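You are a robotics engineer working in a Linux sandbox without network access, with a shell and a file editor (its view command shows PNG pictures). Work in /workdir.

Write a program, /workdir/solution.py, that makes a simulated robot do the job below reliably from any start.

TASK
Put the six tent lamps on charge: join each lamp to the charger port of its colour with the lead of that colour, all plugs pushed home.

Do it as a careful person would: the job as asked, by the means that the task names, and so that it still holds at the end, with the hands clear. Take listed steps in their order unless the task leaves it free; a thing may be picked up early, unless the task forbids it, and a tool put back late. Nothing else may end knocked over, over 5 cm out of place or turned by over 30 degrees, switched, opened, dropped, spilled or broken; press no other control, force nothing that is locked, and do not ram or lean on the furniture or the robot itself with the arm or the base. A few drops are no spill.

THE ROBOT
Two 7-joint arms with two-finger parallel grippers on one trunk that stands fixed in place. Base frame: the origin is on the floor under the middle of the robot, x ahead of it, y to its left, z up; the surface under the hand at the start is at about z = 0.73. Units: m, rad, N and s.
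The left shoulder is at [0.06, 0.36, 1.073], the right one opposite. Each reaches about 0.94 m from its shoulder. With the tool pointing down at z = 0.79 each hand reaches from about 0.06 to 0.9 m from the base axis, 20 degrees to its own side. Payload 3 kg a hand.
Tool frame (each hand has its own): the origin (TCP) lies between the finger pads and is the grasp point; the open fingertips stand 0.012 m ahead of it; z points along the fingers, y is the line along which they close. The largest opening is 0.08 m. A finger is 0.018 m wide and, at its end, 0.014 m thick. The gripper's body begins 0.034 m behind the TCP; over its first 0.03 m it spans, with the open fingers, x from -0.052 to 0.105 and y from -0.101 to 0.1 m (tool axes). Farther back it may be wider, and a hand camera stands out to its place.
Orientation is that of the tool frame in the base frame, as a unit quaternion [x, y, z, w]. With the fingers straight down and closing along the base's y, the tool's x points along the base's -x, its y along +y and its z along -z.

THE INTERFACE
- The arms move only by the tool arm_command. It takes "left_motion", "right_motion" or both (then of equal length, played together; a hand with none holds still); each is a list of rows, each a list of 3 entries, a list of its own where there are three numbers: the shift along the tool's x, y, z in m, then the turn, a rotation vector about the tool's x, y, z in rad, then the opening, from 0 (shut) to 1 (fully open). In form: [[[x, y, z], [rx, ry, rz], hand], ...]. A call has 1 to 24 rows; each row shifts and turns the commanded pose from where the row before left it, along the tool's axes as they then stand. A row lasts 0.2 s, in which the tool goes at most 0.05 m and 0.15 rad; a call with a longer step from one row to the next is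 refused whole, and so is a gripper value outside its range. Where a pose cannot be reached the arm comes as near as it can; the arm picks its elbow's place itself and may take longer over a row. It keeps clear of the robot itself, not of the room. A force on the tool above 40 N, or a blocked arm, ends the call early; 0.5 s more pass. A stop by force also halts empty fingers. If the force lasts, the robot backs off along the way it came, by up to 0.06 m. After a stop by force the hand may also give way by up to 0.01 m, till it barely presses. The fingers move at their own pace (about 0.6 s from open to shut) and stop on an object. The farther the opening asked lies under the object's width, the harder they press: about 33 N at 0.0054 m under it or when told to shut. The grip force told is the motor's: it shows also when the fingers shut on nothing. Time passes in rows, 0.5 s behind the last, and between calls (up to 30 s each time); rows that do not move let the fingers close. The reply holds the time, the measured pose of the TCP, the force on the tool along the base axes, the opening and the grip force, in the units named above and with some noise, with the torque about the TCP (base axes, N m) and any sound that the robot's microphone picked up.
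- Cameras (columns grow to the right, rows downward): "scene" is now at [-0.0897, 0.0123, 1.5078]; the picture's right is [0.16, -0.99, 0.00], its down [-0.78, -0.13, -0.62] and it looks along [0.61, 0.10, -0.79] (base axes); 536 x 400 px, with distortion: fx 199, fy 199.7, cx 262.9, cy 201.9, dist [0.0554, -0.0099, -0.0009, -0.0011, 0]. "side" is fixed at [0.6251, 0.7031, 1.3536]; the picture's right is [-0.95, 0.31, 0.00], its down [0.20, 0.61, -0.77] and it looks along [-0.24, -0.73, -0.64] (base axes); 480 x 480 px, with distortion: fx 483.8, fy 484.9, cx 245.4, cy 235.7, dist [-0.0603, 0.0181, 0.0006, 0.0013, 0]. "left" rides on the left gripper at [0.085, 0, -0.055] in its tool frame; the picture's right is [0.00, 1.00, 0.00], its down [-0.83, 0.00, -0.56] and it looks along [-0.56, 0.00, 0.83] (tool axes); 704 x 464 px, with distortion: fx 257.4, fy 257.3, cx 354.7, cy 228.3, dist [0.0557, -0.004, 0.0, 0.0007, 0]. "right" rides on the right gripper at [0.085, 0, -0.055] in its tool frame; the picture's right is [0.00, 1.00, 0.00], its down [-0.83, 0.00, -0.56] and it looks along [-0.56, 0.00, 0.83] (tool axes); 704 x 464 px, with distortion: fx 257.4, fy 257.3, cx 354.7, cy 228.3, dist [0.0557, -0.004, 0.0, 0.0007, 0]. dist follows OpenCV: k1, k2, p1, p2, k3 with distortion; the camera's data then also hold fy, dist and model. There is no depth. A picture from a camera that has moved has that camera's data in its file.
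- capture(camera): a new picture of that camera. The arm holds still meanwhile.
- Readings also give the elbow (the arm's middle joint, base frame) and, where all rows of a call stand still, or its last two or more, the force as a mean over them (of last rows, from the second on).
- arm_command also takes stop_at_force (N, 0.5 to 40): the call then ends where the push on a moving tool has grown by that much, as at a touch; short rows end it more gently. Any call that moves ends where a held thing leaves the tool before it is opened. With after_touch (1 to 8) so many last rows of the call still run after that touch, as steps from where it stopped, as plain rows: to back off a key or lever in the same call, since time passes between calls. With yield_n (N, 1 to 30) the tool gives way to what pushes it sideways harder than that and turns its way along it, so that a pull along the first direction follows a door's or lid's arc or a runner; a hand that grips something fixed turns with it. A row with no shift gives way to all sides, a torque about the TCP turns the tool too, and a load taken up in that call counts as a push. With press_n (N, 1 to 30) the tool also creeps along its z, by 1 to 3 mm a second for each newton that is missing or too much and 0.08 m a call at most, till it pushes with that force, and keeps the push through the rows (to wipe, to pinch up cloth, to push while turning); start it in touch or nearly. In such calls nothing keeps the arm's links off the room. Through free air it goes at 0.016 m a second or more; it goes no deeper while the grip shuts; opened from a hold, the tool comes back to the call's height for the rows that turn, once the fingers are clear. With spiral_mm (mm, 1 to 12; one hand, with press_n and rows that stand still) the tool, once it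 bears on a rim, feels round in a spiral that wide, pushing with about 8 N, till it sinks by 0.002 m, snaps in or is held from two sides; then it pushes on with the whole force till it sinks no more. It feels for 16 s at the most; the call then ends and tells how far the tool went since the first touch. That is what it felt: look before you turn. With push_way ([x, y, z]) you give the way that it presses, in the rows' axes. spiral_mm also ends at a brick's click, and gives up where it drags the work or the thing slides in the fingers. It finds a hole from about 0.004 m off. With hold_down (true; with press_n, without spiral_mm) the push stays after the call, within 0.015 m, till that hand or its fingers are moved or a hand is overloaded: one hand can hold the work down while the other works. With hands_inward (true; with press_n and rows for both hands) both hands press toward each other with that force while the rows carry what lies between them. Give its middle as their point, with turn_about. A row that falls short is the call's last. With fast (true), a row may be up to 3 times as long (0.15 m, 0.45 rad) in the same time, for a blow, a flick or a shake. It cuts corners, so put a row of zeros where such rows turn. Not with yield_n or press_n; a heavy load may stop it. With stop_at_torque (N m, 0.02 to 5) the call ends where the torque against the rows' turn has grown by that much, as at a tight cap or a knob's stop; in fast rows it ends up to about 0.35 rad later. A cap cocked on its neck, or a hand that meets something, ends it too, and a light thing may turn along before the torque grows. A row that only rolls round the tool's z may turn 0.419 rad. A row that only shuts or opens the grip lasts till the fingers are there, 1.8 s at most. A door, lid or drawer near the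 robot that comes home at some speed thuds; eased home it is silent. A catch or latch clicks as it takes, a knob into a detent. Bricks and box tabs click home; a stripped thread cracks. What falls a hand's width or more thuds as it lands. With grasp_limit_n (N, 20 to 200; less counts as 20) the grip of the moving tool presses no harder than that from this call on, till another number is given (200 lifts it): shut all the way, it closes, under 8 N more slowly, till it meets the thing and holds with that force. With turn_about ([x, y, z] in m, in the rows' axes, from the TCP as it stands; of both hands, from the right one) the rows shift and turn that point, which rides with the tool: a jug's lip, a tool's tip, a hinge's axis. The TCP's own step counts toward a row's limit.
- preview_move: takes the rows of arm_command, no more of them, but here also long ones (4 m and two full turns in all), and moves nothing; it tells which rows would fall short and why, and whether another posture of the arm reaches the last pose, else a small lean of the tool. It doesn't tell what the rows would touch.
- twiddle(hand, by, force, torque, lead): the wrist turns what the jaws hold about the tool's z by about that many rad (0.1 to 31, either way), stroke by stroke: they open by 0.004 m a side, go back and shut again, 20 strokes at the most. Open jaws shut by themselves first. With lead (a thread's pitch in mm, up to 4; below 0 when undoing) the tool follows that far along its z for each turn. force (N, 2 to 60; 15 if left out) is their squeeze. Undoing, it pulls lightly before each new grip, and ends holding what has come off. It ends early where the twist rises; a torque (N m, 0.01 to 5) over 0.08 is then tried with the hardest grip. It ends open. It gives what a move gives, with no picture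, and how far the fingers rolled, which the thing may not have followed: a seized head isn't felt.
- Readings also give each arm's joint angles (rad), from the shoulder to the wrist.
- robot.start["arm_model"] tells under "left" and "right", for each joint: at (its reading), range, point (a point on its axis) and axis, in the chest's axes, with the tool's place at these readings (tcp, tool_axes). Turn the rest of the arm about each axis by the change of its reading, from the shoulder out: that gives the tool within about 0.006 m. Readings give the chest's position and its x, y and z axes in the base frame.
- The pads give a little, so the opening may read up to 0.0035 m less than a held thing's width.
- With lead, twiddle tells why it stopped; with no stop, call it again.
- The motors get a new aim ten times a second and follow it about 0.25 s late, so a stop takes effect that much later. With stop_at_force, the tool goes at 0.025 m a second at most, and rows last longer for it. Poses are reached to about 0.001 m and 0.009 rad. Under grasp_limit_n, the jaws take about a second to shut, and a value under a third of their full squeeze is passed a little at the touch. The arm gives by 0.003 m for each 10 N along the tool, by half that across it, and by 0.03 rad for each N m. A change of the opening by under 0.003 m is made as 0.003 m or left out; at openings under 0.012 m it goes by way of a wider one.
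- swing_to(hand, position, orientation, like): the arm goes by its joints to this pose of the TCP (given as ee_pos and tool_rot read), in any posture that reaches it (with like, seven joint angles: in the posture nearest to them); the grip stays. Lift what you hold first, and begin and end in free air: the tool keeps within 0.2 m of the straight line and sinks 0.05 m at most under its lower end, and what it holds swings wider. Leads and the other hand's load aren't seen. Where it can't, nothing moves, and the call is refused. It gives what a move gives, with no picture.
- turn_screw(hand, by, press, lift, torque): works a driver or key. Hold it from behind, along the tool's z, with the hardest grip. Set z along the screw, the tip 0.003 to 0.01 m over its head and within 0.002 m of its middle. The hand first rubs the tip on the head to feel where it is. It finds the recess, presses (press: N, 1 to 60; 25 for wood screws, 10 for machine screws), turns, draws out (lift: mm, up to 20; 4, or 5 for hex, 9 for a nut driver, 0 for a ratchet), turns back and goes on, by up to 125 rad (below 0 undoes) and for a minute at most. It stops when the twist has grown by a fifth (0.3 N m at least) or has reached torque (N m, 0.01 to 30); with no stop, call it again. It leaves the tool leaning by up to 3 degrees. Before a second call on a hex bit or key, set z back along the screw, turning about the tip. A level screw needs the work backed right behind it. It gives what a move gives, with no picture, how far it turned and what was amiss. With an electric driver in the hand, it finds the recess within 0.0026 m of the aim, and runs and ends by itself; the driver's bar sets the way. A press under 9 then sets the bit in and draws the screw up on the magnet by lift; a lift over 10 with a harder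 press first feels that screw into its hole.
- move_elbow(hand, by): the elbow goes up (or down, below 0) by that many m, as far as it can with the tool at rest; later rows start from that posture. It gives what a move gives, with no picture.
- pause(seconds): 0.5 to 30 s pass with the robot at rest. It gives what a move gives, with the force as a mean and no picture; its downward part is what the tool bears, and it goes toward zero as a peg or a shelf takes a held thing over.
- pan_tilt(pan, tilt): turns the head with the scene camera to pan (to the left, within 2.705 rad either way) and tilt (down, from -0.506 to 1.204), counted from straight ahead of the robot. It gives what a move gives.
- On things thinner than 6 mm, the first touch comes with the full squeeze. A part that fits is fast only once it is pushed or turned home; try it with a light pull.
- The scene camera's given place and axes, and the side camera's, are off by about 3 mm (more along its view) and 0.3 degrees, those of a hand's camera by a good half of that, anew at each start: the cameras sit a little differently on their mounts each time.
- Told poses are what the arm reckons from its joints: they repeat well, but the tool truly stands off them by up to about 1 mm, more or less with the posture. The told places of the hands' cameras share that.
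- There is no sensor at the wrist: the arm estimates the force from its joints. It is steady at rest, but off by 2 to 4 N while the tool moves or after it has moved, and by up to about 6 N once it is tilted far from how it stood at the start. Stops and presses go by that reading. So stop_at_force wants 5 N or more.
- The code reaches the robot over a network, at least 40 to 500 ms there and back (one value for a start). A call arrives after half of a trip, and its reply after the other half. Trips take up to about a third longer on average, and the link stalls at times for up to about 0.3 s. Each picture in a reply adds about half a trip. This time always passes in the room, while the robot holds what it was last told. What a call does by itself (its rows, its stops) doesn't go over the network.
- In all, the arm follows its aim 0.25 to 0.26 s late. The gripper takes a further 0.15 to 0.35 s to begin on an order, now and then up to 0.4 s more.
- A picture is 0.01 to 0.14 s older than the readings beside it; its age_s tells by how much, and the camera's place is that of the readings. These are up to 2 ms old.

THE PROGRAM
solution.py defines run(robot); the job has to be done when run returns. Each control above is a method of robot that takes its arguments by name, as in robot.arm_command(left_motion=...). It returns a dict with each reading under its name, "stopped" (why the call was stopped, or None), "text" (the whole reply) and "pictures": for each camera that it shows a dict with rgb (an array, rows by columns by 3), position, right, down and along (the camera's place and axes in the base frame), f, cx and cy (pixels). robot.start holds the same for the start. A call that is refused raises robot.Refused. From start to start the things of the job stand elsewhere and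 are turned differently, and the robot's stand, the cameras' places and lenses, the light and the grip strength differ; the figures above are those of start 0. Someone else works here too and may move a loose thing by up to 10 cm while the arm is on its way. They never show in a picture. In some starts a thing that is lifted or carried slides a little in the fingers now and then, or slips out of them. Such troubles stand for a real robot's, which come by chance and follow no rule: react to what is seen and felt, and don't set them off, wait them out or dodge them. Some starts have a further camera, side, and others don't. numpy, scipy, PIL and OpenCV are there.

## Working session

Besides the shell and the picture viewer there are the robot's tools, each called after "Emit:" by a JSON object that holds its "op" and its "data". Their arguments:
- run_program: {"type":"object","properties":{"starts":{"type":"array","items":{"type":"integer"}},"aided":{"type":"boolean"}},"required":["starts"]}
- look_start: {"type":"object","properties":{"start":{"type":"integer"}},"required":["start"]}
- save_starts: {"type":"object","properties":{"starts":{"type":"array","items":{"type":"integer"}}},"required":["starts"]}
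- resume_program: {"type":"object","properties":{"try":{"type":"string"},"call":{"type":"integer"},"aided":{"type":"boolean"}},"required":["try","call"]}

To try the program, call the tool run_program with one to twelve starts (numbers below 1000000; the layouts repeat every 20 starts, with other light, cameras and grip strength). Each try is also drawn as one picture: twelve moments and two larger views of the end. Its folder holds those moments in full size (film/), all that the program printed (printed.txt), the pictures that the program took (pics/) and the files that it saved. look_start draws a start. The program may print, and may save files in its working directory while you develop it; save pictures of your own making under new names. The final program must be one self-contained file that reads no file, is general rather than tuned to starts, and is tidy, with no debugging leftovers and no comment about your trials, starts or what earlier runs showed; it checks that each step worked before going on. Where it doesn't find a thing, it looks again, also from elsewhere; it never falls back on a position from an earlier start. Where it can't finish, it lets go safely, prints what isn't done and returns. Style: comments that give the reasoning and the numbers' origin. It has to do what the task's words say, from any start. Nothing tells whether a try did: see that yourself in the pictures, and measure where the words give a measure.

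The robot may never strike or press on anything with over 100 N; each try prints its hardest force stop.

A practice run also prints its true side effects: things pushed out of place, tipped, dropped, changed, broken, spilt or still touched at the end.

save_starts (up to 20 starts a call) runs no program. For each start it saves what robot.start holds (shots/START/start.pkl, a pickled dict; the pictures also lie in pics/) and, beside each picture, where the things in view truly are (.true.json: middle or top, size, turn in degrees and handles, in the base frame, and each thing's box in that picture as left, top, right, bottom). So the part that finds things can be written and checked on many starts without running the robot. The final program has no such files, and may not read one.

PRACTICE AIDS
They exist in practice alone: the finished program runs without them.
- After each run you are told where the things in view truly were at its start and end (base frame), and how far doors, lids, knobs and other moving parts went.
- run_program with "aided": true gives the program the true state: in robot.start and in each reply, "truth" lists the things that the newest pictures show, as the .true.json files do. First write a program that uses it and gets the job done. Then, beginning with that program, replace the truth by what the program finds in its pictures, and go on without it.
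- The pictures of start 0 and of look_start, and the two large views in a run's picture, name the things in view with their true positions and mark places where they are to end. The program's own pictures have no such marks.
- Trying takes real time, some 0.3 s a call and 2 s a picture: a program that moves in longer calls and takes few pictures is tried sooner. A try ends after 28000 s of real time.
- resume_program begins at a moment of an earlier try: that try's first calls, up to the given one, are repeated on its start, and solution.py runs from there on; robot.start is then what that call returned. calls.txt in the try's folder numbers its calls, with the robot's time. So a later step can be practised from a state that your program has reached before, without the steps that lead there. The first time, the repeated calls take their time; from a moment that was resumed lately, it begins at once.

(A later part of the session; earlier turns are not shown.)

```bash
cd /workdir; cat src/a_head.py src/b_view.py src/c_holes.py src/d_table.py
```

```text
"""Put six tent lamps on charge: join each lamp to the charger port of its colour with the lead of that colour.

The two hand cameras find the twelve holes and are calibrated on them. Then the table is mapped from above before
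every step, and the cheapest of these steps is made:

    connect      take a lying plug and push it into its port or, if the other end is in, into its lamp
    rake         push a plug that lies too near the charger out into the open
    move_lead    lift a lead by its cable and lay it out, where neither plug can be reached
    lay_again    unplug a lead whose free end can't be taken, and lay it anew
    press_again  push once more on a plug that may not be home

A step checks itself by sight, by the width of the jaws, by touch and by the snap of the latch. If a check fails, the
hand puts down what it holds, and the next map decides how to go on.

Units are m, rad and N. The robot's figures come from its description and its arm model. The sizes and colours of
leads, lamps and charger are measured on the parts; their places all come from the pictures.
"""
import functools
import itertools
from types import SimpleNamespace as Record

import cv2
import numpy as np
from scipy import ndimage, optimize, spatial
from scipy.spatial.transform import Rotation


# ----------------------------------------------------------------------------------------------------------- geometry

DEG = np.pi / 180
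UP = np.array([0.0, 0.0, 1.0])
DOWN = np.diag([-1.0, 1.0, -1.0])       # the tool's axes with the fingers straight down
TABLE = 0.73                            # height of the table top, from the robot's description


def turned(vector):
    return Rotation.from_rotvec(vector).as_matrix()


def heading(angle):
    return np.array([np.cos(angle), np.sin(angle), 0.0])


def wrapped(angle):
    return (angle + np.pi) % (2 * np.pi) - np.pi


def ramp(value, low, high):
    """0 up to low, 1 from high on, and a straight line between."""
    return np.clip((value - low) / (high - low), 0.0, 1.0)


def box_corners(xs, ys, zs):
    return np.array(list(itertools.product(xs, ys, zs)), float)


def pose_at(point, yaw=0.0, pitch=0.0):
    """A pose is x, y, z, yaw, pitch, roll. With all angles zero the fingers point down and close along y. Pitch above
    zero swings the fingertips toward the camera's side. Yaw is not wrapped, so a straight blend of two poses never
    turns the wrist through its stop."""
    return np.array([*point, yaw, pitch, 0.0], float)


def axes(pose):
    return Rotation.from_euler('ZXY', pose[[3, 5, 4]]).as_matrix() @ DOWN


def shifted(pose, shift):
    return pose + np.r_[shift, 0.0, 0.0, 0.0]


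def blend(first, last, step=0.045):
    """Poses from first (left out) to last, a little closer together than the 0.05 m and 0.15 rad that a row may go.
    Under a roll, yaw and pitch are no longer square to each other; the two small terms allow for that."""
    change = last - first
    yaw, pitch, roll = abs(change[3:])
    turn = np.linalg.norm(change[3:]) + 0.4 * (min(yaw, roll) + abs(np.sin(last[5] + first[5])) * min(yaw, pitch))
    count = max(1, int(np.ceil(max(np.linalg.norm(change[:3]) / step, turn / 0.14) - 1e-9)))
    return [first + change * (i + 1) / count for i in range(count)]


# ----------------------------------------------------------------------------------------------------------- pictures

class Plan:
    """A square grid on a level plane; rows run along x and columns along y."""

    def __init__(self, low, high, cell=0.001):
        self.low, self.cell = np.array(low[:2], float), cell
        self.shape = tuple(np.ceil((np.array(high[:2]) - self.low) / cell).astype(int) + 1)

    def points(self, z):
        x, y = np.indices(self.shape) * self.cell
        return np.stack([x + self.low[0], y + self.low[1], np.full(self.shape, z)], -1)

    def place(self, index):
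        return self.low + np.asarray(index) * self.cell

    def index(self, points):
        return (np.asarray(points)[..., :2] - self.low) / self.cell

    def sample(self, layer, points, order=1):
        return ndimage.map_coordinates(layer, np.moveaxis(self.index(points), -1, 0), order=order)

    def at(self, layer, point):
        return self.sample(layer, point[None])[0]

    def blurred(self, layer, sigma):
        return cv2.GaussianBlur(layer, (0, 0), sigma / self.cell)


class View:
    """A picture of a hand camera, with its geometry and with the hand itself masked out."""

    def __init__(self, picture, hand, pose, opening):
        self.hand = hand
        self.rgb = np.asarray(picture['rgb'], np.float32)
        self.focal = np.array([picture['f'], picture.get('fy', picture['f'])])
        self.centre = np.array([picture['cx'], picture['cy']])
        self.dist = np.array(picture.get('dist', np.zeros(5)), float)
        self.told = (np.array(picture['position'], float),
                     np.array([picture['right'], picture['down'], picture['along']], float))
        self.position, self.rows = self.told
        self.clear = np.ones(self.rgb.shape[:2], np.uint8)
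        self.clear[-36:] = 0                      # the palm fills the lowest rows
        for side in (1, -1):
            # A finger with 3 mm to spare: its 18 x 14 mm end, and the root that widens toward the palm.
            inner = opening / 2 - 0.003
            finger = np.r_[box_corners((-0.012, 0.012), (side * inner, side * (inner + 0.02)), (0.015,)),
                           box_corners((-0.014, 0.016), (side * inner, side * (inner + 0.035)), (-0.04,))]
            self.hide(pose[:3] + finger @ axes(pose).T, self.clear)

    def remount(self, error):
        """Correct the told pose by the mount's error (a shift and a turn in camera axes)."""
        position, rows = self.told
        self.position = position + error[:3] @ rows
        self.rows = turned(error[3:]) @ rows

    def project(self, points):
        """Pixels by OpenCV's lens model. Its polynomial is valid only out to the picture's corners, at a squared
        radius of under 3, so points beyond are kept from folding back in."""
        local = (np.asarray(points) - self.position) @ self.rows.T
        depth = np.maximum(local[..., 2], 1e-4)
        x, y = np.clip(local[..., 0] / depth, -2.5, 2.5), np.clip(local[..., 1] / depth, -2.5, 2.5)
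        k1, k2, p1, p2, k3 = self.dist
        r2 = x * x + y * y
        held = np.minimum(r2, 3.0)
        gain = 1 + held * (k1 + held * (k2 + held * k3))
        return np.stack([x * gain + 2 * p1 * x * y + p2 * (r2 + 2 * x * x),
                         y * gain + p1 * (r2 + 2 * y * y) + 2 * p2 * x * y], -1) * self.focal + self.centre

    def on_plane(self, pixel, z):
        matrix = np.array([[self.focal[0], 0, self.centre[0]], [0, self.focal[1], self.centre[1]], [0, 0, 1]])
        flat = cv2.undistortPoints(np.array(pixel, float).reshape(1, 1, 2), matrix, self.dist)
        ray = np.append(flat.ravel(), 1) @ self.rows
        return self.position + ray * (z - self.position[2]) / ray[2]

    def hide(self, corners, mask):
        """Blank out the convex body with these corners in a mask."""
        ahead = corners[(corners - self.position) @ self.rows[2] > 0.005]
        if len(ahead) >= 3:
            cv2.fillConvexPoly(mask, cv2.convexHull(self.project(ahead).round().astype(np.int32)), 0)

    def warp(self, points, mask=None):
        """The colours seen at a 2-D array of points, and which of these points are in sight."""
        pixels = self.project(points).astype(np.float32)
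        return (cv2.remap(self.rgb, pixels, None, cv2.INTER_LINEAR, borderMode=cv2.BORDER_REPLICATE),
                cv2.remap(self.clear if mask is None else mask, pixels, None, cv2.INTER_NEAREST) > 0)


# ------------------------------------------------------------------------------------------------------------ colours

# Hue (degrees) and chroma of the five paints, measured against the grey of the table.
PAINT = {'red': (0, 0.85), 'orange': (31, 1.0), 'yellow': (55, 0.88), 'green': (137, 0.6), 'blue': (222, 1.05)}
COLOURS = (*PAINT, 'white')


def table_grey(view):
    """The white balance. The table is most of what lies 15 degrees or more under the horizon and is neither black
    nor coloured; paint and floor are more than a third saturated."""
    rows, columns = np.indices(view.clear.shape)[:, ::4, ::4]
    rays = np.dstack([(np.dstack([columns, rows]) - view.centre) / view.focal, np.ones(rows.shape)]) @ view.rows
    pixels = view.rgb[::4, ::4][(view.clear[::4, ::4] > 0) & (rays[..., 2] < -0.25)]
    high, low = pixels.max(1), pixels.min(1)
    pale = pixels[(high - low < 0.33 * high) & (high > 60)]
    return np.median(pale if len(pale) > 200 else pixels, axis=0).astype(np.float32)


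def paint_layers(rgb, grey, light=1.0):
    """How much each pixel (0 to 1) shows each colour; light is the table's local brightness.

    Half of a paint's chroma counts in full, as a cable is only 3 px wide and blurs into the table. The ramps begin
    above the table's grain and the camera's noise."""
    relative = (rgb / grey).astype(np.float32)
    hue, saturation, value = np.moveaxis(cv2.cvtColor(relative, cv2.COLOR_RGB2HSV), -1, 0)
    away = np.array([np.abs((hue - own + 180) % 360 - 180) for own, _ in PAINT.values()])
    nearest = np.where(away.min(0) < 40, away.argmin(0), -1)
    chroma = saturation * value / light
    layers = {name: (nearest == i) * ramp(chroma / full, 0.17, 0.5) * ramp(saturation, 0.15, 0.25)
              for i, (name, (_, full)) in enumerate(PAINT.items())}
    # White is about 1.5 times as bright as the table, unless the sensor clips before that.
    top = np.minimum(1.5, 252 / (grey.max() * light))
    layers['white'] = (ramp(relative.min(-1) / light, 1 + 0.2 * (top - 1), 1 + 0.7 * (top - 1))
                       * (1 - ramp(saturation, 0.17, 0.25)))
    return {name: layer.astype(np.float32) for name, layer in layers.items()}


# -------------------------------------------------------------------------------------------------------------- holes

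# The height of the face round a hole, and the radius of the painted disc on it. A hole's key is (kind, colour).
FACE = {'port': TABLE + 0.069, 'lamp': TABLE + 0.094}
DISC = {'port': 0.0145, 'lamp': 0.026}
HOLES = [(kind, colour) for colour in COLOURS for kind in FACE]


def mate(key):
    """The hole for the other end of the same lead."""
    return 'lamp' if key[0] == 'port' else 'port', key[1]


def circle(radius):
    return radius * np.array([heading(angle) for angle in np.arange(16) * np.pi / 8])


def find_holes(view, grey):
    """Open holes in sight: a dark dot in an evenly painted disc. Gives {key: pixel}."""
    level = (FACE['port'] + FACE['lamp']) / 2
    reach = np.clip(4 * (view.position[2] - level), 0.01, 0.42)     # flatter than 1 in 4, a view shows no dot
    plan = Plan(view.position - reach, view.position + reach)
    rgb, seen = view.warp(plan.points(level))
    # A dot is darker than all of a ring 7 mm from its middle, which a line or an edge is not.
    bright = plan.blurred(rgb.max(-1), 0.001)
    ring = cv2.circle(np.zeros((15, 15), np.uint8), (7, 7), 7, 1, 1)
    depth = 1 - bright / np.maximum(cv2.erode(bright, ring), 1)
    peaks = (depth > 0.15) & (depth == cv2.dilate(depth, np.ones((9, 9), np.uint8))) & seen
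    found = {}
    for index, kind in itertools.product(np.argwhere(peaks), DISC):
        centre = view.on_plane(view.project(np.append(plan.place(index), level)), FACE[kind])
        colour, score = rate_disc(view, grey, centre, kind)
        if score > found.get((kind, colour), (0,))[0]:
            found[kind, colour] = (score, dot_centre(view, centre))
    return {key: view.project(point) for key, (_, point) in found.items()}


def rate_disc(view, grey, centre, kind):
    """The colour of the disc round a dot, and how well it fits this kind of hole (0 if not at all). It is probed on
    three rings: beside the dot, well inside the rim and well outside it."""
    colours, visible = view.warp(centre + np.array([circle(r) for r in (0.007, 0.72 * DISC[kind], 1.25 * DISC[kind])]))
    if not visible[0].all() or visible.mean() < 0.75:
        return None, 0
    paint = np.median(colours[0], axis=0)
    alike = np.linalg.norm(colours - paint, axis=-1) < 0.17 * np.linalg.norm(paint)     # shading stays within this
    inside, outside = alike[:2][visible[:2]].mean(), alike[2][visible[2]].mean()
    layers = paint_layers(paint[None, None], grey)
    colour = max(layers, key=lambda name: layers[name][0, 0])
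    if kind == 'lamp':      # seen at a slant, it shows its painted side along half of its rim
        ends = outside < 0.6
    else:                   # a port has the charger's dark top round it
        ends = outside < 0.4 and ((colours[2] / grey).max(-1) < 1.1).mean() > 0.6
    return colour, inside - 0.5 * outside if inside > 0.85 and ends and layers[colour][0, 0] > 0.5 else 0


def dot_centre(view, point):
    """The middle of the dark dot near this point, to a fraction of a pixel: the centroid of what is darker than the
    paint, in a window twice the dot's size."""
    for _ in range(3):
        points = Plan(point - 0.0055, point + 0.0055, 0.00025).points(point[2])
        bright = view.warp(points)[0].sum(-1)
        inside = np.linalg.norm(points - point, axis=-1) < 0.0052
        weight = np.maximum(0.88 * np.percentile(bright[inside], 80) - bright, 0) * inside + 1e-9
        point = np.tensordot(weight, points, 2) / weight.sum()
    return point


def adjust(sightings):
    """Fit the holes and the errors of both cameras' mounts to sightings (view, key, pixel).

    The mounts are said to be off by about 1.5 mm and 0.003 rad, and a dot is found to half a pixel. Views with the
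    wrist turned differently separate the mounts from the holes' places. Gives the holes and each hand's correction."""
    agree = 0.012           # a third of the ports' spacing, and more than a mount can account for
    keys = sorted({key for _, key, _ in sightings})
    first = {}
    for key in keys:        # begin from the sighting that most others agree with
        places = np.array([view.on_plane(pixel, FACE[key[0]]) for view, k, pixel in sightings[::-1] if k == key])
        first[key] = places[(spatial.distance.cdist(places, places) < agree).sum(1).argmax()]
    sightings = [(view, key, pixel) for view, key, pixel in sightings
                 if np.linalg.norm(view.on_plane(pixel, FACE[key[0]]) - first[key]) < agree]
    views = {view for view, _, _ in sightings}
    spread = np.tile([0.0015] * 3 + [0.003] * 3, 2)

    def unpack(x):
        mounts = dict(zip(('left', 'right'), (x[:12] * spread).reshape(2, 6)))
        for view in views:
            view.remount(mounts[view.hand])
        return {key: first[key] + 0.001 * np.append(xy, 0) for key, xy in zip(keys, x[12:].reshape(-1, 2))}, mounts

    def misfit(x):
        holes, _ = unpack(x)
        return np.concatenate([x[:12]] + [(view.project(holes[key]) - pixel) / 0.5 for view, key, pixel in sightings])

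    return unpack(optimize.least_squares(misfit, np.zeros(12 + 2 * len(keys)), loss='soft_l1', f_scale=2.0).x)


# --------------------------------------------------------------------------------------- the row of charger and lamps

class Block:
    """An upright box on the table, round a point: so far in front, behind and to each side."""

    def __init__(self, origin, yaw, front, back, half, top):
        self.origin = np.append(origin[:2], 0)
        self.rows = turned(UP * yaw).T
        self.low, self.high = np.array([-front, -half, TABLE]), np.array([back, half, top])

    def corners(self, spare):
        return self.origin + box_corners(*zip(self.low - spare, self.high + spare)) @ self.rows

    def gap(self, points):
        """Distance of points from the box, below zero inside it."""
        local = (points - self.origin) @ self.rows.T
        out = np.maximum(self.low - local, local - self.high)
        return np.linalg.norm(np.maximum(out, 0), axis=-1) + np.minimum(out.max(-1), 0)


def row_blocks(holes, filled):
    """The charger, the lamps, their racks and the standing plugs, each by its outer size round its holes."""
    ports = np.array([point for (kind, _), point in holes.items() if kind == 'port'])
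    yaw = -np.arctan(np.polyfit(ports[:, 1], ports[:, 0], 1)[0])
    blocks = [Block(ports.mean(0), yaw, 0.029, 0.075, 0.12, FACE['port'])]
    for key, point in holes.items():
        if key[0] == 'lamp':
            blocks += [Block(point, 0, 0.029, 0.029, 0.029, FACE['lamp']),
                       Block(point, 0, 0.042, 0.042, 0.046, TABLE + 0.022)]
        if key in filled:
            blocks.append(Block(point, 0, 0.007, 0.007, 0.007, point[2] + 0.04))
    return blocks


def table_outline(views, point):
    """Corners of as much of the table as the views show round this point: the largest surface that has the table's
    grey, give or take shadows and gloss."""
    plan = Plan(point - [0.45, 0.95, 0], point + [0.45, 0.95, 0], 0.002)
    wood = np.zeros(plan.shape, np.uint8)
    for view in views:
        rgb, seen = view.warp(plan.points(TABLE))
        relative = plan.blurred(rgb, 0.002) / table_grey(view)
        high, low = relative.max(-1), relative.min(-1)
        wood |= seen & (high - low < 0.13 * high) & (low > 0.62) & (high < 1.45)
    # Drop specks under 10 mm, bridge the leads (18 mm), then cut off all that is narrower than 42 mm.
    for operation, cells in ((cv2.MORPH_OPEN, 5), (cv2.MORPH_CLOSE, 9), (cv2.MORPH_OPEN, 21)):
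        wood = cv2.morphologyEx(wood, operation, np.ones((cells, cells), np.uint8))
    parts, _ = ndimage.label(wood)
    inner = ndimage.binary_erosion(parts == np.bincount(parts[parts > 0]).argmax(), iterations=3)
    return plan.place(cv2.convexHull(np.argwhere(inner).astype(np.int32))[:, 0])


# ------------------------------------------------------------------------------------------------- leads on the table

# A plug, along its axis from the middle of its body: the pin's tip, the body's ends, and the end of the strain
# relief. The body is 13 mm square, the pin 4.6 mm and the cable 4 mm thick.
PIN_TIP, BODY, RELIEF = 0.023, 0.0138, 0.024
PIN = PIN_TIP - BODY
LYING = TABLE + 0.0065
CABLE_LENGTH = 0.43
# Under a blur of this width a cable keeps 0.3 of its colour, a plug 0.75 and two plugs side by side 0.95.
PLUG_BLUR = 0.0055


class TableMap:
    """What lies on the table, from one or more views, drawn at the height of a lying plug's axis."""

    def __init__(self, views, blocks, outline, plan):
        self.plan = plan
        points = plan.points(LYING)
        inside = np.zeros(plan.shape, np.uint8)
        cv2.fillConvexPoly(inside, plan.index(outline)[:, ::-1].round().astype(np.int32), 1)
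        self.inland = ndimage.distance_transform_edt(inside) * plan.cell        # distance from the table's edge
        self.layers = {colour: np.zeros(plan.shape, np.float32) for colour in COLOURS}
        self.eye = np.zeros(plan.shape + (3,), np.float32)                      # where each place was seen from
        finest = np.full(plan.shape, np.inf)
        for view in views:
            clear = view.clear.copy()
            for block in blocks:
                view.hide(block.corners(0.002), clear)
            rgb, seen = view.warp(points, clear)
            # Each place comes from the view with the smallest pixels there. Over 3 mm a pixel, a cable is lost.
            sight = points - view.position
            pixel = np.linalg.norm(sight, axis=-1) ** 2 / -sight[..., 2] / view.focal[0]
            seen &= (inside > 0) & (pixel < 0.0031)
            if not seen.any():
                continue
            # Shading and vignetting change slowly. The upper quartile over 0.1 m follows them, and neither the leads
            # nor their shadows.
            grey = table_grey(view)
            bright = (rgb / grey).min(-1)
            skip = round(0.005 / plan.cell)
            coarse = np.where(seen, bright, np.median(bright[seen]))[::skip, ::skip]
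            light = cv2.resize(ndimage.percentile_filter(coarse, 72, size=21), plan.shape[::-1]).clip(0.5)
            use = seen & (pixel < finest)
            for colour, layer in paint_layers(rgb, grey, light).items():
                self.layers[colour][use] = layer[use]
            finest[use], self.eye[use] = pixel[use], view.position
        self.seen = np.isfinite(finest)

    def leads(self, without=None):
        return np.minimum(sum(layer for colour, layer in self.layers.items() if colour != without), 1)

    def crowd(self, colour):
        """How much of the other leads lies within a finger's width of each place."""
        return self.plan.blurred(self.leads(without=colour), 0.018)

    def lumps(self, layer):
        """The plugs without their cables: what a 9 mm disc fits into."""
        size = round(0.009 / self.plan.cell) | 1
        return cv2.morphologyEx(layer, cv2.MORPH_OPEN, cv2.getStructuringElement(cv2.MORPH_ELLIPSE, (size, size)))

    def share(self, layer, point, yaw, along, across):
        """How much of two mirrored strips beside a point is covered in this layer."""
        u, v = np.meshgrid(np.linspace(*along, 15), np.outer((1, -1), np.linspace(*across, 12)))
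        strips = point + u[..., None] * heading(yaw) + v[..., None] * heading(yaw + np.pi / 2)
        return self.plan.sample(layer, strips).mean()

    def solids(self):
        """Each lead's cells. Patches under 50 mm2 (12 mm of cable) are colour fringes. White needs twice that, as
        the pins of all leads look white."""
        solids = {}
        for colour, layer in self.layers.items():
            mask = self.plan.blurred(layer, 0.001) > 0.35
            parts, _ = ndimage.label(mask, np.ones((3, 3)))
            area = np.bincount(parts.ravel())[parts] * self.plan.cell ** 2
            solids[colour] = mask & (area > (110.5e-6 if colour == 'white' else 50.5e-6))
        return solids

    def others(self, colour):
        return np.any([self.solids[name] for name in COLOURS if name != colour], axis=0)

    def lie(self, colour):
        """How this lead lies among the others. Each one that passes over it cuts its picture in two; gaps of up to
        two cable widths with nothing in them, and what is out of sight, are not cuts."""
        own, others = self.solids[colour], self.others(colour)
        joined = ndimage.binary_dilation(own, iterations=4) & ~ndimage.binary_dilation(others) | own
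        pieces, _ = ndimage.label(np.pad(joined | ~self.seen, 1, constant_values=True), np.ones((3, 3)))
        pieces = pieces[1:-1, 1:-1]
        touching = np.unique(pieces[own & ndimage.binary_dilation(others, iterations=4)])
        return Record(touched=len(touching) > 0, covered=max(len(touching) - 1, 0),
                      centre=self.plan.place(np.argwhere(own).mean(0) if own.any() else 0),
                      bare_from=lambda point: (pieces[own] == self.plan.sample(pieces, point[None], order=0)).mean())

    def cable_points(self, colour):
        """Points 5 mm apart along the middle of this lead's cable, each with the cable's direction."""
        plan, layer = self.plan, self.layers[colour]
        thin = (plan.blurred(layer, 0.0015) > 0.45) & (plan.blurred(layer, PLUG_BLUR) < 0.45)
        cells = plan.place(np.argwhere(thin & (self.inland > 0.02)))
        found = []
        for place in cells:
            if all(np.linalg.norm(place - point[:2]) > 0.005 for point, _ in found):
                near = cells[np.linalg.norm(cells - place, axis=1) < 0.009]
                if len(near) * plan.cell ** 2 > 35e-6:        # half of the 18 x 4 mm that a cable fills here
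                    spread, ways = np.linalg.eigh(np.cov(near.T))
                    if spread[1] > 4 * spread[0]:             # at least twice as long as wide
                        found.append((np.append(near.mean(0), TABLE), np.arctan2(ways[1, 1], ways[0, 1])))
        return found

    def plug_misfit(self, colour, spot, eye):
        """Seen minus expected outline of a plug at spot = (x, y, direction of its pin), scaled so that the squares
        add up to the share of the outline that is wrong."""
        u, v = np.mgrid[-0.029:0.0281:0.001, -0.012:0.0121:0.001]
        along, across = heading(spot[2])[:2], heading(spot[2] + np.pi / 2)[:2]
        # Seen at a slant, the sides add to the outline, evenly about its middle. The body's section is a 7 mm square
        # with 3 mm of rounding on it.
        slant = (spot[:2] - eye[:2]) / (eye[2] - LYING)
        sideways, endways = abs(slant @ across), abs(slant @ along)
        round_gain = np.hypot(1, sideways)

        def bar(low, high, half):       # with edges as soft as a pixel
            return np.prod([ramp(d, -0.0012, 0.0012) for d in (u - low, high - u, half - abs(v))], axis=0)

        body = bar(-BODY - 0.005 * endways, BODY + 0.004 * endways, 0.0035 * (1 + sideways) + 0.003 * round_gain)
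        relief = bar(-RELIEF, 0, (0.0045 + 0.13 * (u + BODY)) * round_gain)      # tapers from 9 to 6.5 mm
        shape = np.maximum.reduce([body, relief, bar(-0.04, 0, 0.002 * round_gain)])
        pin = bar(BODY - 0.002, PIN_TIP, 0.0023 * round_gain) * (1 - shape)
        points = spot[:2] + u[..., None] * along + v[..., None] * across
        seen = {name: self.plan.sample(layer, points) for name, layer in self.layers.items()}
        own = seen[colour]
        # What is missing counts less where another lead lies across the plug.
        across_it = np.minimum(sum(seen[name] for name in COLOURS if name != colour), 1)
        misfit = (own - shape - (pin if colour == 'white' else 0)) * (1 - 0.6 * shape * across_it)
        # The lead's other plug may lie right beside this one; then the surplus on that one side counts less.
        flanks = [(side * v > 0) * (abs(u) < BODY) * (1 - shape) for side in (1, -1)]
        lopsided = np.subtract(*((own * flank).sum() / (flank.sum() + 1) for flank in flanks))
        misfit[(misfit > 0) & (np.sign(lopsided) * v > 0.005)] *= 1 - 0.7 * ramp(abs(lopsided), 0.15, 0.4)
        return np.append(misfit, 0.7 * pin * (1 - seen['white'])) / np.sqrt((shape ** 2).sum())

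    def fit_plug(self, colour, spot, eye):
        """The plug that fits best near a spot. The slope is probed in steps of 0.3 mm (3 % of an unknown that begins
        at 10 mm), which span the picture's grain."""
        scale = np.array([0.001, 0.001, 0.07])        # 0.07 rad move the body's ends by 1 mm
        fit = optimize.least_squares(lambda x: self.plug_misfit(colour, spot + (x - 10) * scale, eye),
                                     np.full(3, 10.0), diff_step=0.03, xtol=2e-3, ftol=1e-3, max_nfev=20)
        x, y, yaw = spot + (fit.x - 10) * scale
        return Record(colour=colour, point=np.array([x, y, LYING]), yaw=wrapped(yaw), quality=1 - 2 * fit.cost)

    def plugs(self, colour, count):
        """The best fits of a lying plug of this colour, at most count of them. The thickest places are searched in
        steps of 3 mm and 15 degrees, and the ten best guesses that differ are refined."""
        skip = round(0.003 / self.plan.cell)
        thick = (self.plan.blurred(self.layers[colour], PLUG_BLUR) * self.seen)[::skip, ::skip]
        cells = np.argwhere((thick > 0.5) & (thick > 0.8 * ndimage.maximum_filter(thick, 7)))
        guesses = [(np.append(self.plan.place(index), yaw), self.eye[tuple(index)])
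                   for index in skip * cells[np.argsort(-thick[tuple(cells.T)])[:120]]
                   for yaw in np.arange(24) * np.pi / 12]
        best = []
        for spot, eye in sorted(guesses, key=lambda guess: (self.plug_misfit(colour, *guess) ** 2).sum()):
            if all(np.hypot(*(spot - other)[:2]) > 0.007 or abs(wrapped(spot - other)[2]) > 40 * DEG
                   for other, _ in best):
                best.append((spot, eye))
        found, taken = [], np.full((1, 3), np.inf)
        for plug in sorted((self.fit_plug(colour, *guess) for guess in best[:10]), key=lambda plug: -plug.quality):
            # A plug fits by two thirds or more, which crossing cables do not. Two plugs can't overlap.
            axis = plug.point + np.outer((-0.009, 0, 0.009), heading(plug.yaw))
            if plug.quality > 0.65 and spatial.distance.cdist(axis, taken).min() > 0.0105:
                found, taken = found + [plug], np.r_[taken, axis]
        return found[:count]
```

```bash
cd /workdir; cat src/e_rig.py src/f_grasps.py src/g_scene.py
```

```text
# ---------------------------------------------------------------------------------------------------------- the robot

SIDE = {'left': 1, 'right': -1}
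OTHER = {'left': 'right', 'right': 'left'}
FULL_OPENING = 0.08
CAMERA = np.array([0.085, 0.0, -0.055])      # the hand camera's place in the tool frame
# Shoulder to wrist is 0.72 m with the arm straight and 0.18 m with the elbow at its stop; these keep a margin.
REACH, FOLDED = 0.70, 0.21
TOUCH = 8                                    # a force stop above the 2 to 6 N by which the reading may be off

# The hand as spheres (x, y, z, radius) in the tool frame: the edges of the palm, the box on its back, the camera and
# the wrist.
HAND_BODY = np.array(
    [(x * s, y, z, 0.0) for y in np.linspace(-0.1, 0.1, 21) for s in (1, -1)
     for x, z in ((0.018, -0.034), (0.03, -0.055), (0.032, -0.08), (0.032, -0.1))]
    + [(-0.052, y, z, 0.0) for y in (-0.017, 0.017) for z in (-0.046, -0.07, -0.1)]
    + [(*CAMERA, 0.024), (0, 0, -0.13, 0.048), (0, 0, -0.17, 0.05), (0, 0, -0.22, 0.06)])


def hand_gap(pose, blocks, opening):
    """The least distance between the hand at this pose and the blocks. Two spheres cover each finger."""
    fingers = [(0, s * (opening / 2 + 0.007), z, 0.011) for s in (1, -1) for z in (0.004, -0.015)]
    body = np.r_[HAND_BODY, fingers]
    points = pose[:3] + body[:, :3] @ axes(pose).T
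    return min((block.gap(points) - body[:, 3]).min() for block in blocks)


def camera_pose(place, yaw, pitch):
    """The pose that puts the hand's camera at this place."""
    pose = pose_at(place, yaw, pitch)
    return shifted(pose, -axes(pose) @ CAMERA)


def parked(hand):
    """High and beside its own shoulder, out of the other hand's way."""
    return pose_at([0.4, 0.55 * SIDE[hand], 1.1], 0, 20 * DEG)


class Setback(Exception):
    """A step did not work; the job goes on from a new look at the table."""


def must(done, otherwise):
    if not done:
        raise Setback(otherwise)


class Rig:
    """Absolute poses on top of the robot's relative rows."""

    def __init__(self, robot):
        self.robot, self.reading = robot, robot.start
        self.aim = {hand: np.zeros(6) for hand in SIDE}               # the commanded poses
        self.aim = {hand: self.pose(hand) for hand in SIDE}
        self.opening = {hand: FULL_OPENING for hand in SIDE}          # what the next rows ask of the jaws
        self.mount = {hand: np.zeros(6) for hand in SIDE}             # the cameras' corrections
        self.shoulder = {hand: np.add(robot.start['chest position'], robot.start['arm_model'][hand]['point'][1])
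                         for hand in SIDE}
        self.posture = {hand: robot.start[hand + '_joint angles'] for hand in SIDE}
        self.sounds = []

    def call(self, control, **arguments):
        """Use a control and keep its reply. False if it was refused, in which case nothing moved."""
        try:
            self.reading = control(**arguments)
        except self.robot.Refused:
            return False
        self.sounds += [line for line in self.reading['text'].splitlines() if line.startswith('heard')]
        return True

    def heard(self, sound, since):
        return any(sound in line for line in self.sounds[since:])

    def pose(self, hand):
        """The measured pose, with the yaw on the same turn as the aim's."""
        turn = Rotation.from_quat(self.reading[hand + '_tool_rot']) * Rotation.from_matrix(DOWN)
        yaw, roll, pitch = turn.as_euler('ZXY')
        aim = self.aim[hand][3]
        return np.array([*self.reading[hand + '_ee_pos'], aim + wrapped(yaw - aim), pitch, roll])

    def width(self, hand):
        return self.reading[hand + '_grip_width']

    def force(self, hand):
        return np.array(self.reading[hand + '_ft_force'])

    def stretch(self, hand, pose):
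        """From shoulder to wrist, which by the arm model is 0.207 m behind the TCP and 0.088 m to the side."""
        fingers = axes(pose)[:, 2]
        span = pose[:3] - 0.207 * fingers - self.shoulder[hand]
        return np.hypot(span @ fingers, np.linalg.norm(np.cross(span, fingers)) - 0.088)

    def in_reach(self, hand, pose, farthest=REACH - 0.02):
        """A pose in free air, moved by up to 0.3 m toward the shoulder or away from it till the arm can take it."""
        outward = (pose[:3] - self.shoulder[hand]) * [1, 1, 0]
        for _ in range(60):
            stretch = self.stretch(hand, pose)
            if FOLDED < stretch < farthest:
                break
            pose = shifted(pose, (0.005 if stretch <= FOLDED else -0.005) * outward / np.linalg.norm(outward))
        return pose

    def row(self, hand, first, last):
        frame = axes(first)
        return [((last - first)[:3] @ frame).tolist(),
                Rotation.from_matrix(frame.T @ axes(last)).as_rotvec().tolist(),
                float(self.opening[hand] / FULL_OPENING)]

    def track(self, hand, way, step=0.045):
        """Poses one row apart along a way, which bends round the shoulder where it comes too near."""
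        poses = [self.aim[hand]]
        for first, last in zip((self.aim[hand], *way), way):
            for pose in blend(first, last, step):
                poses += blend(poses[-1], self.in_reach(hand, pose, np.inf), 0.049)
        return poses

    def play(self, tracks, **options):
        """Run tracks, 24 rows to a call. False if something stopped a hand on its way."""
        length = max(map(len, tracks.values()))
        tracks = {hand: poses + poses[-1:] * (length - len(poses)) for hand, poses in tracks.items()}
        for at in range(0, length - 1, 24):
            parts = {hand: poses[at:at + 25] for hand, poses in tracks.items()}
            motions = {hand + '_motion': [self.row(hand, a, b) for a, b in zip(poses, poses[1:])]
                       for hand, poses in parts.items()}
            if not self.call(self.robot.arm_command, **motions, **options):
                return False
            self.aim.update({hand: poses[-1] for hand, poses in parts.items()})
            # Rows count from the commanded pose, which the robot resets where it is held up.
            short = [hand for hand in parts
                     if self.reading['stopped'] or f'{hand} hand out of reach' in self.reading['text']]
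            self.aim.update({hand: self.pose(hand) for hand in short})
            if short:
                return False
        return True

    def move(self, hand, *way, step=0.045, **options):
        """Go through these poses. A row lasts 0.2 s, so the step sets the speed."""
        return self.play({hand: self.track(hand, way, step)}, **options)

    def move_by(self, hand, shift, **options):
        return self.move(hand, shifted(self.aim[hand], shift), **options)

    def move_both(self, ways):
        return self.play({hand: self.track(hand, way) for hand, way in ways.items()})

    def glide(self, hand, pose):
        """Move with a smooth start and stop. A hanging lead is a pendulum of 0.46 m with a period of 1.4 s; a
        raised-cosine speed over three periods (20 rows) leaves about 1 % of the way as swing."""
        first = self.aim[hand]
        time = np.linspace(0, 1, 1 + max(20, 2 * len(blend(first, pose))))[1:]
        shares = time - np.sin(2 * np.pi * time) / (2 * np.pi)
        return self.move(hand, *(first + share * (pose - first) for share in shares))

    def grip(self, hand, opening):
        """Gives the width that results. A stop by force halts the fingers, so they are told again."""
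        for _ in range(3):
            self.opening[hand] = opening
            if self.play({hand: [self.aim[hand]] * 2}):
                break
        return self.width(hand)

    def swing_out_elbow(self, hand):
        """With the elbow upright, tilting the fingers forward bends the wrist back to its stop. With the elbow 0.18 m
        or more to one side, the wrist rolls over instead. Lowering it by 0.09 m swings it out that far."""
        line = self.aim[hand][:3] - self.shoulder[hand]
        aside = np.cross(line, self.reading[hand + '_elbow'] - self.shoulder[hand])[2] / np.hypot(*line[:2])
        if abs(aside) < 0.18:
            self.call(self.robot.move_elbow, hand=hand, by=-0.09)

    def rise(self, hand, height):
        """Go straight up. If the elbow has strayed so low that it bars the way, raise it first."""
        for _ in range(3):
            left = height - self.aim[hand][2]
            if left < 0.005 or self.move(hand, self.in_reach(hand, shifted(self.aim[hand], left * UP))):
                return
            self.call(self.robot.move_elbow, hand=hand, by=0.2)

    def settle(self, hand, pose):
        """Go to a pose high in free air, in the upright posture that the arm had at first. This pose is absolute, so
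        it also ends the drift that relative rows gather at every stop."""
        if self.call(self.robot.swing_to, hand=hand, position=pose[:3].tolist(), like=self.posture[hand],
                     orientation=Rotation.from_matrix(axes(pose)).as_quat().tolist()):
            self.aim[hand] = pose
            if self.reading['stopped']:
                self.aim[hand] = self.pose(hand)
        else:
            self.move(hand, pose)

    def look(self, hand):
        view = View(self.robot.capture(camera=hand)['pictures'][hand], hand, self.pose(hand), self.width(hand))
        view.remount(self.mount[hand])
        return view


# -------------------------------------------------------------------------------------------------- ways to take hold

# A lying plug is taken with the fingers leaning 45 degrees over its cable. Leaning 45 degrees the other way then
# stands it upright, so no regrasp is needed. More lean would put the palm on the table. Less lean needs less room
# behind the plug, but lowers the camera at the hole.
LEANS = (45 * DEG, 35 * DEG)
# Fingers that lean this way keep the 0.2 m wide palm off the row while their tips work right in front of it.
AWAY = -21 * DEG
# 3.5 mm beside a plug let the fingers in between neighbours. A cable gets more, as it may be taken askew.
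PLUG_OPENING, CABLE_OPENING = 0.02, 0.028
# At a standing plug, the open fingers have to fit between its neighbours, 36 mm to each side. They leave it this way.
STANDING_OPENING = 0.022
BACK_OUT = np.array([-0.05, 0.0, 0.02])
# What the shut jaws read. A plug is held across its flats or its corners; between these lies a plug with a cable
# caught beside it. A cable sinks into the pads, but reads wide if it is held askew.
PLUG_WIDTHS = ((0.0105, 0.0145), (0.016, 0.0185))
CABLE_WIDTHS = ((0.0002, 0.02),)
CLEARANCE = 0.006       # between hand and row: the errors of the arm, of the holes' places and of the blocks' sizes
RUN_UP = 0.042          # so far ahead of a grasp, the fingers come down clear of the pin of a plug that lies beside it
RAKE_GAP = 0.006        # from a cable's middle to the fingertips that come down beside it
# From a level hand that holds one plug to the tip of the other one, which hangs under it.
HANG = np.array([0.05, 0.0, -0.455])
KNOT = 0.16             # the length that a loose knot takes: so stiff a cable leaves its loop 50 mm wide


def wrist_yaw(hand, yaw):
    """The turn of this yaw that the wrist can do: 200 degrees inward, 160 outward."""
    return SIDE[hand] * (wrapped(SIDE[hand] * yaw + 20 * DEG) - 20 * DEG)


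def plug_grasp(hand, point, yaw, lean):
    """The fingertips' lowest edge, 15 mm under the TCP, stays 1 mm over the table. The pads sit 6 mm behind the
    body's middle, so that the fingertips are still 4 mm off the face when the plug is home."""
    return pose_at([*(point - 0.006 * heading(yaw))[:2], TABLE + 0.016], wrist_yaw(hand, yaw + np.pi), lean)


def tips_at(hand, point, yaw, pitch):
    """The pose with the fingertips' lowest edge at this point: 12 mm ahead of the TCP, half a finger to one side."""
    pose = pose_at(point, wrist_yaw(hand, yaw), pitch)
    return shifted(pose, -axes(pose) @ [-0.009 * np.sign(pitch), 0, 0.012])


def backed_off(pose, distance):
    """Back along the fingers, and a little higher."""
    return shifted(pose, distance * (0.3 * UP - 0.8 * axes(pose)[:, 2]))


def room(grasp, blocks):
    """The hand's least distance from the blocks at a plug grasp and on its way there."""
    return min(hand_gap(backed_off(grasp, distance), blocks, PLUG_OPENING) for distance in (0, 0.03, 0.06))


def hold_of(point, yaw, pose):
    """How a lying plug sits in a hand that has closed on it: the jaws centre it between them."""
    return Record(tip=(point + PIN_TIP * heading(yaw) - pose[:3]) @ axes(pose) * [1, 0, 1], lean=pose[4])


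USUAL_HOLD = hold_of(LYING * UP, 0.0, plug_grasp('left', LYING * UP, 0.0, LEANS[0]))


def upright(hold, place):
    """The pose that holds a plug upright with its tip at this place."""
    pose = pose_at(place, 0, hold.lean - 90 * DEG)
    return shifted(pose, -axes(pose) @ hold.tip)


# ------------------------------------------------------------------------------------------------------------ looking

class Scene:
    """What is known of the holes and the table, and the looks that keep it up to date."""

    def __init__(self, rig):
        self.rig = rig
        self.holes = {}             # key: the middle of the hole's mouth
        self.filled = set()         # the keys of the holes that have a plug in them
        self.middle = None          # of the charger's ports
        self.outline = None         # of the table
        self.grey = {}              # each hand camera's white balance, for views that show no table

    def look_from(self, middle, apart, height, yaw, pitch):
        """A picture from each hand, the cameras so far to either side of a point and so high over the table."""
        rig = self.rig
        places = {hand: [middle[0], middle[1] + side * apart, TABLE + height] for hand, side in SIDE.items()}
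        rig.move_both({hand: [rig.in_reach(hand, camera_pose(place, SIDE[hand] * yaw, pitch))]
                       for hand, place in places.items()})
        return [rig.look(hand) for hand in SIDE]

    def look_down(self, shift=(-0.06, 0.0), apart=0.2):
        """The cameras lean 34 degrees on the hands, so this pitch points them about straight down. From 0.34 m each
        shows its half of the table at 1.3 mm a pixel, with the fingertips still over the standing cables."""
        return self.look_from(self.middle[:2] + shift, apart, 0.34, 0, 32 * DEG)

    def look_at_row(self):
        """With less pitch the fingers hide none of the row."""
        return self.look_from(self.middle[:2] - [0.04, 0], 0.18, 0.33, 0, 14 * DEG)

    def find_row(self):
        """Find the twelve holes and the table, and calibrate the cameras on the holes. Gives views of the table."""
        views, sightings = [], []

        def survey(*where):
            for view in self.look_from(*where):
                views.append(view)
                sightings.extend((view, key, pixel) for key, pixel in find_holes(view, table_grey(view)).items())
            if sightings:
                self.holes, self.rig.mount = adjust(sightings)
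            return [point for (kind, _), point in self.holes.items() if kind == 'port']

        # Search from the middle of the space that both arms reach, then from its corners.
        self.rig.opening = {hand: PLUG_OPENING for hand in SIDE}
        for middle in ((0.6, 0.0), (0.45, 0.1), (0.72, -0.1), (0.72, 0.15), (0.45, -0.15)):
            ports = survey(middle, 0.2, 0.4, 0, 12 * DEG)
            if len(ports) >= 4:
                break
        must(len(ports) >= 4, 'the charger was not found')
        # Look once with the wrists turned, for the calibration; then from place to place till all are seen twice.
        middle = np.mean(ports, axis=0)[:2]
        survey(middle - [0.01, 0], 0.2, 0.32, 70 * DEG, 20 * DEG)
        for shift in ((-0.04, 0), (-0.08, 0.06), (-0.01, -0.06), (-0.08, -0.06), (-0.01, 0.06)):
            ports = survey(middle + shift, 0.18, 0.31, 0, 14 * DEG)
            if all(sum(seen == key for _, seen, _ in sightings) >= 2 for key in HOLES):
                break
        self.middle = np.mean(ports, axis=0)
        views += self.look_down()
        self.outline = table_outline(views, self.middle)
        self.grey = {view.hand: table_grey(view) for view in views[-2:]}
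        return views[-2:]

    def review_holes(self, views):
        """A hole that shows open has no plug in it. One that shows elsewhere, by more than a view can err (3 mm) and
        by no more than someone may move a thing (0.1 m), has been moved."""
        for view in views:
            for key, pixel in find_holes(view, table_grey(view)).items():
                point = view.on_plane(pixel, FACE[key[0]])
                off = np.linalg.norm(point - self.holes.get(key, point + UP))
                if key in self.filled and off < 0.003:
                    self.filled.remove(key)
                elif key not in self.filled and 0.006 < off < 0.12:
                    self.holes[key] = point

    def blocks(self):
        return row_blocks(self.holes, self.filled)

    def table_map(self, views):
        """From beyond the table's front edge to the row, and most of a lead's length past the outer lamps."""
        plan = Plan(self.middle - [0.34, 0.62, 0], self.middle + [0.04, 0.62, 0])
        return TableMap(views, self.blocks(), self.outline, plan)

    def close_up(self, hand, point):
        plan = Plan(point - 0.06, point + 0.06, 0.0005)
        return TableMap([self.rig.look(hand)], self.blocks(), self.outline, plan)

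    def same_plug(self, hand, plug, within):
        """The plug as the hand sees it now, or None if it is not about where it was. One that lies 10 mm or more to
        the side is taken for its neighbour, which is at least a body's width away."""
        def off(other):
            return np.linalg.norm(other.point - plug.point)

        return min((other for other in self.close_up(hand, plug.point).plugs(plug.colour, 2)
                    if off(other) < within and abs(wrapped(other.yaw - plug.yaw)) < 25 * DEG
                    and abs((other.point - plug.point) @ heading(plug.yaw + np.pi / 2)) < 0.01), key=off, default=None)

    def cable_shift(self, hand, colour, point):
        """From a point of a cable to where the hand sees the cable now: at most two cable widths."""
        shifts = [seen - point for seen, _ in self.close_up(hand, point).cable_points(colour)]
        must(any(np.linalg.norm(shift) < 0.008 for shift in shifts), 'the cable is not where it was')
        return min(shifts, key=np.linalg.norm)
```

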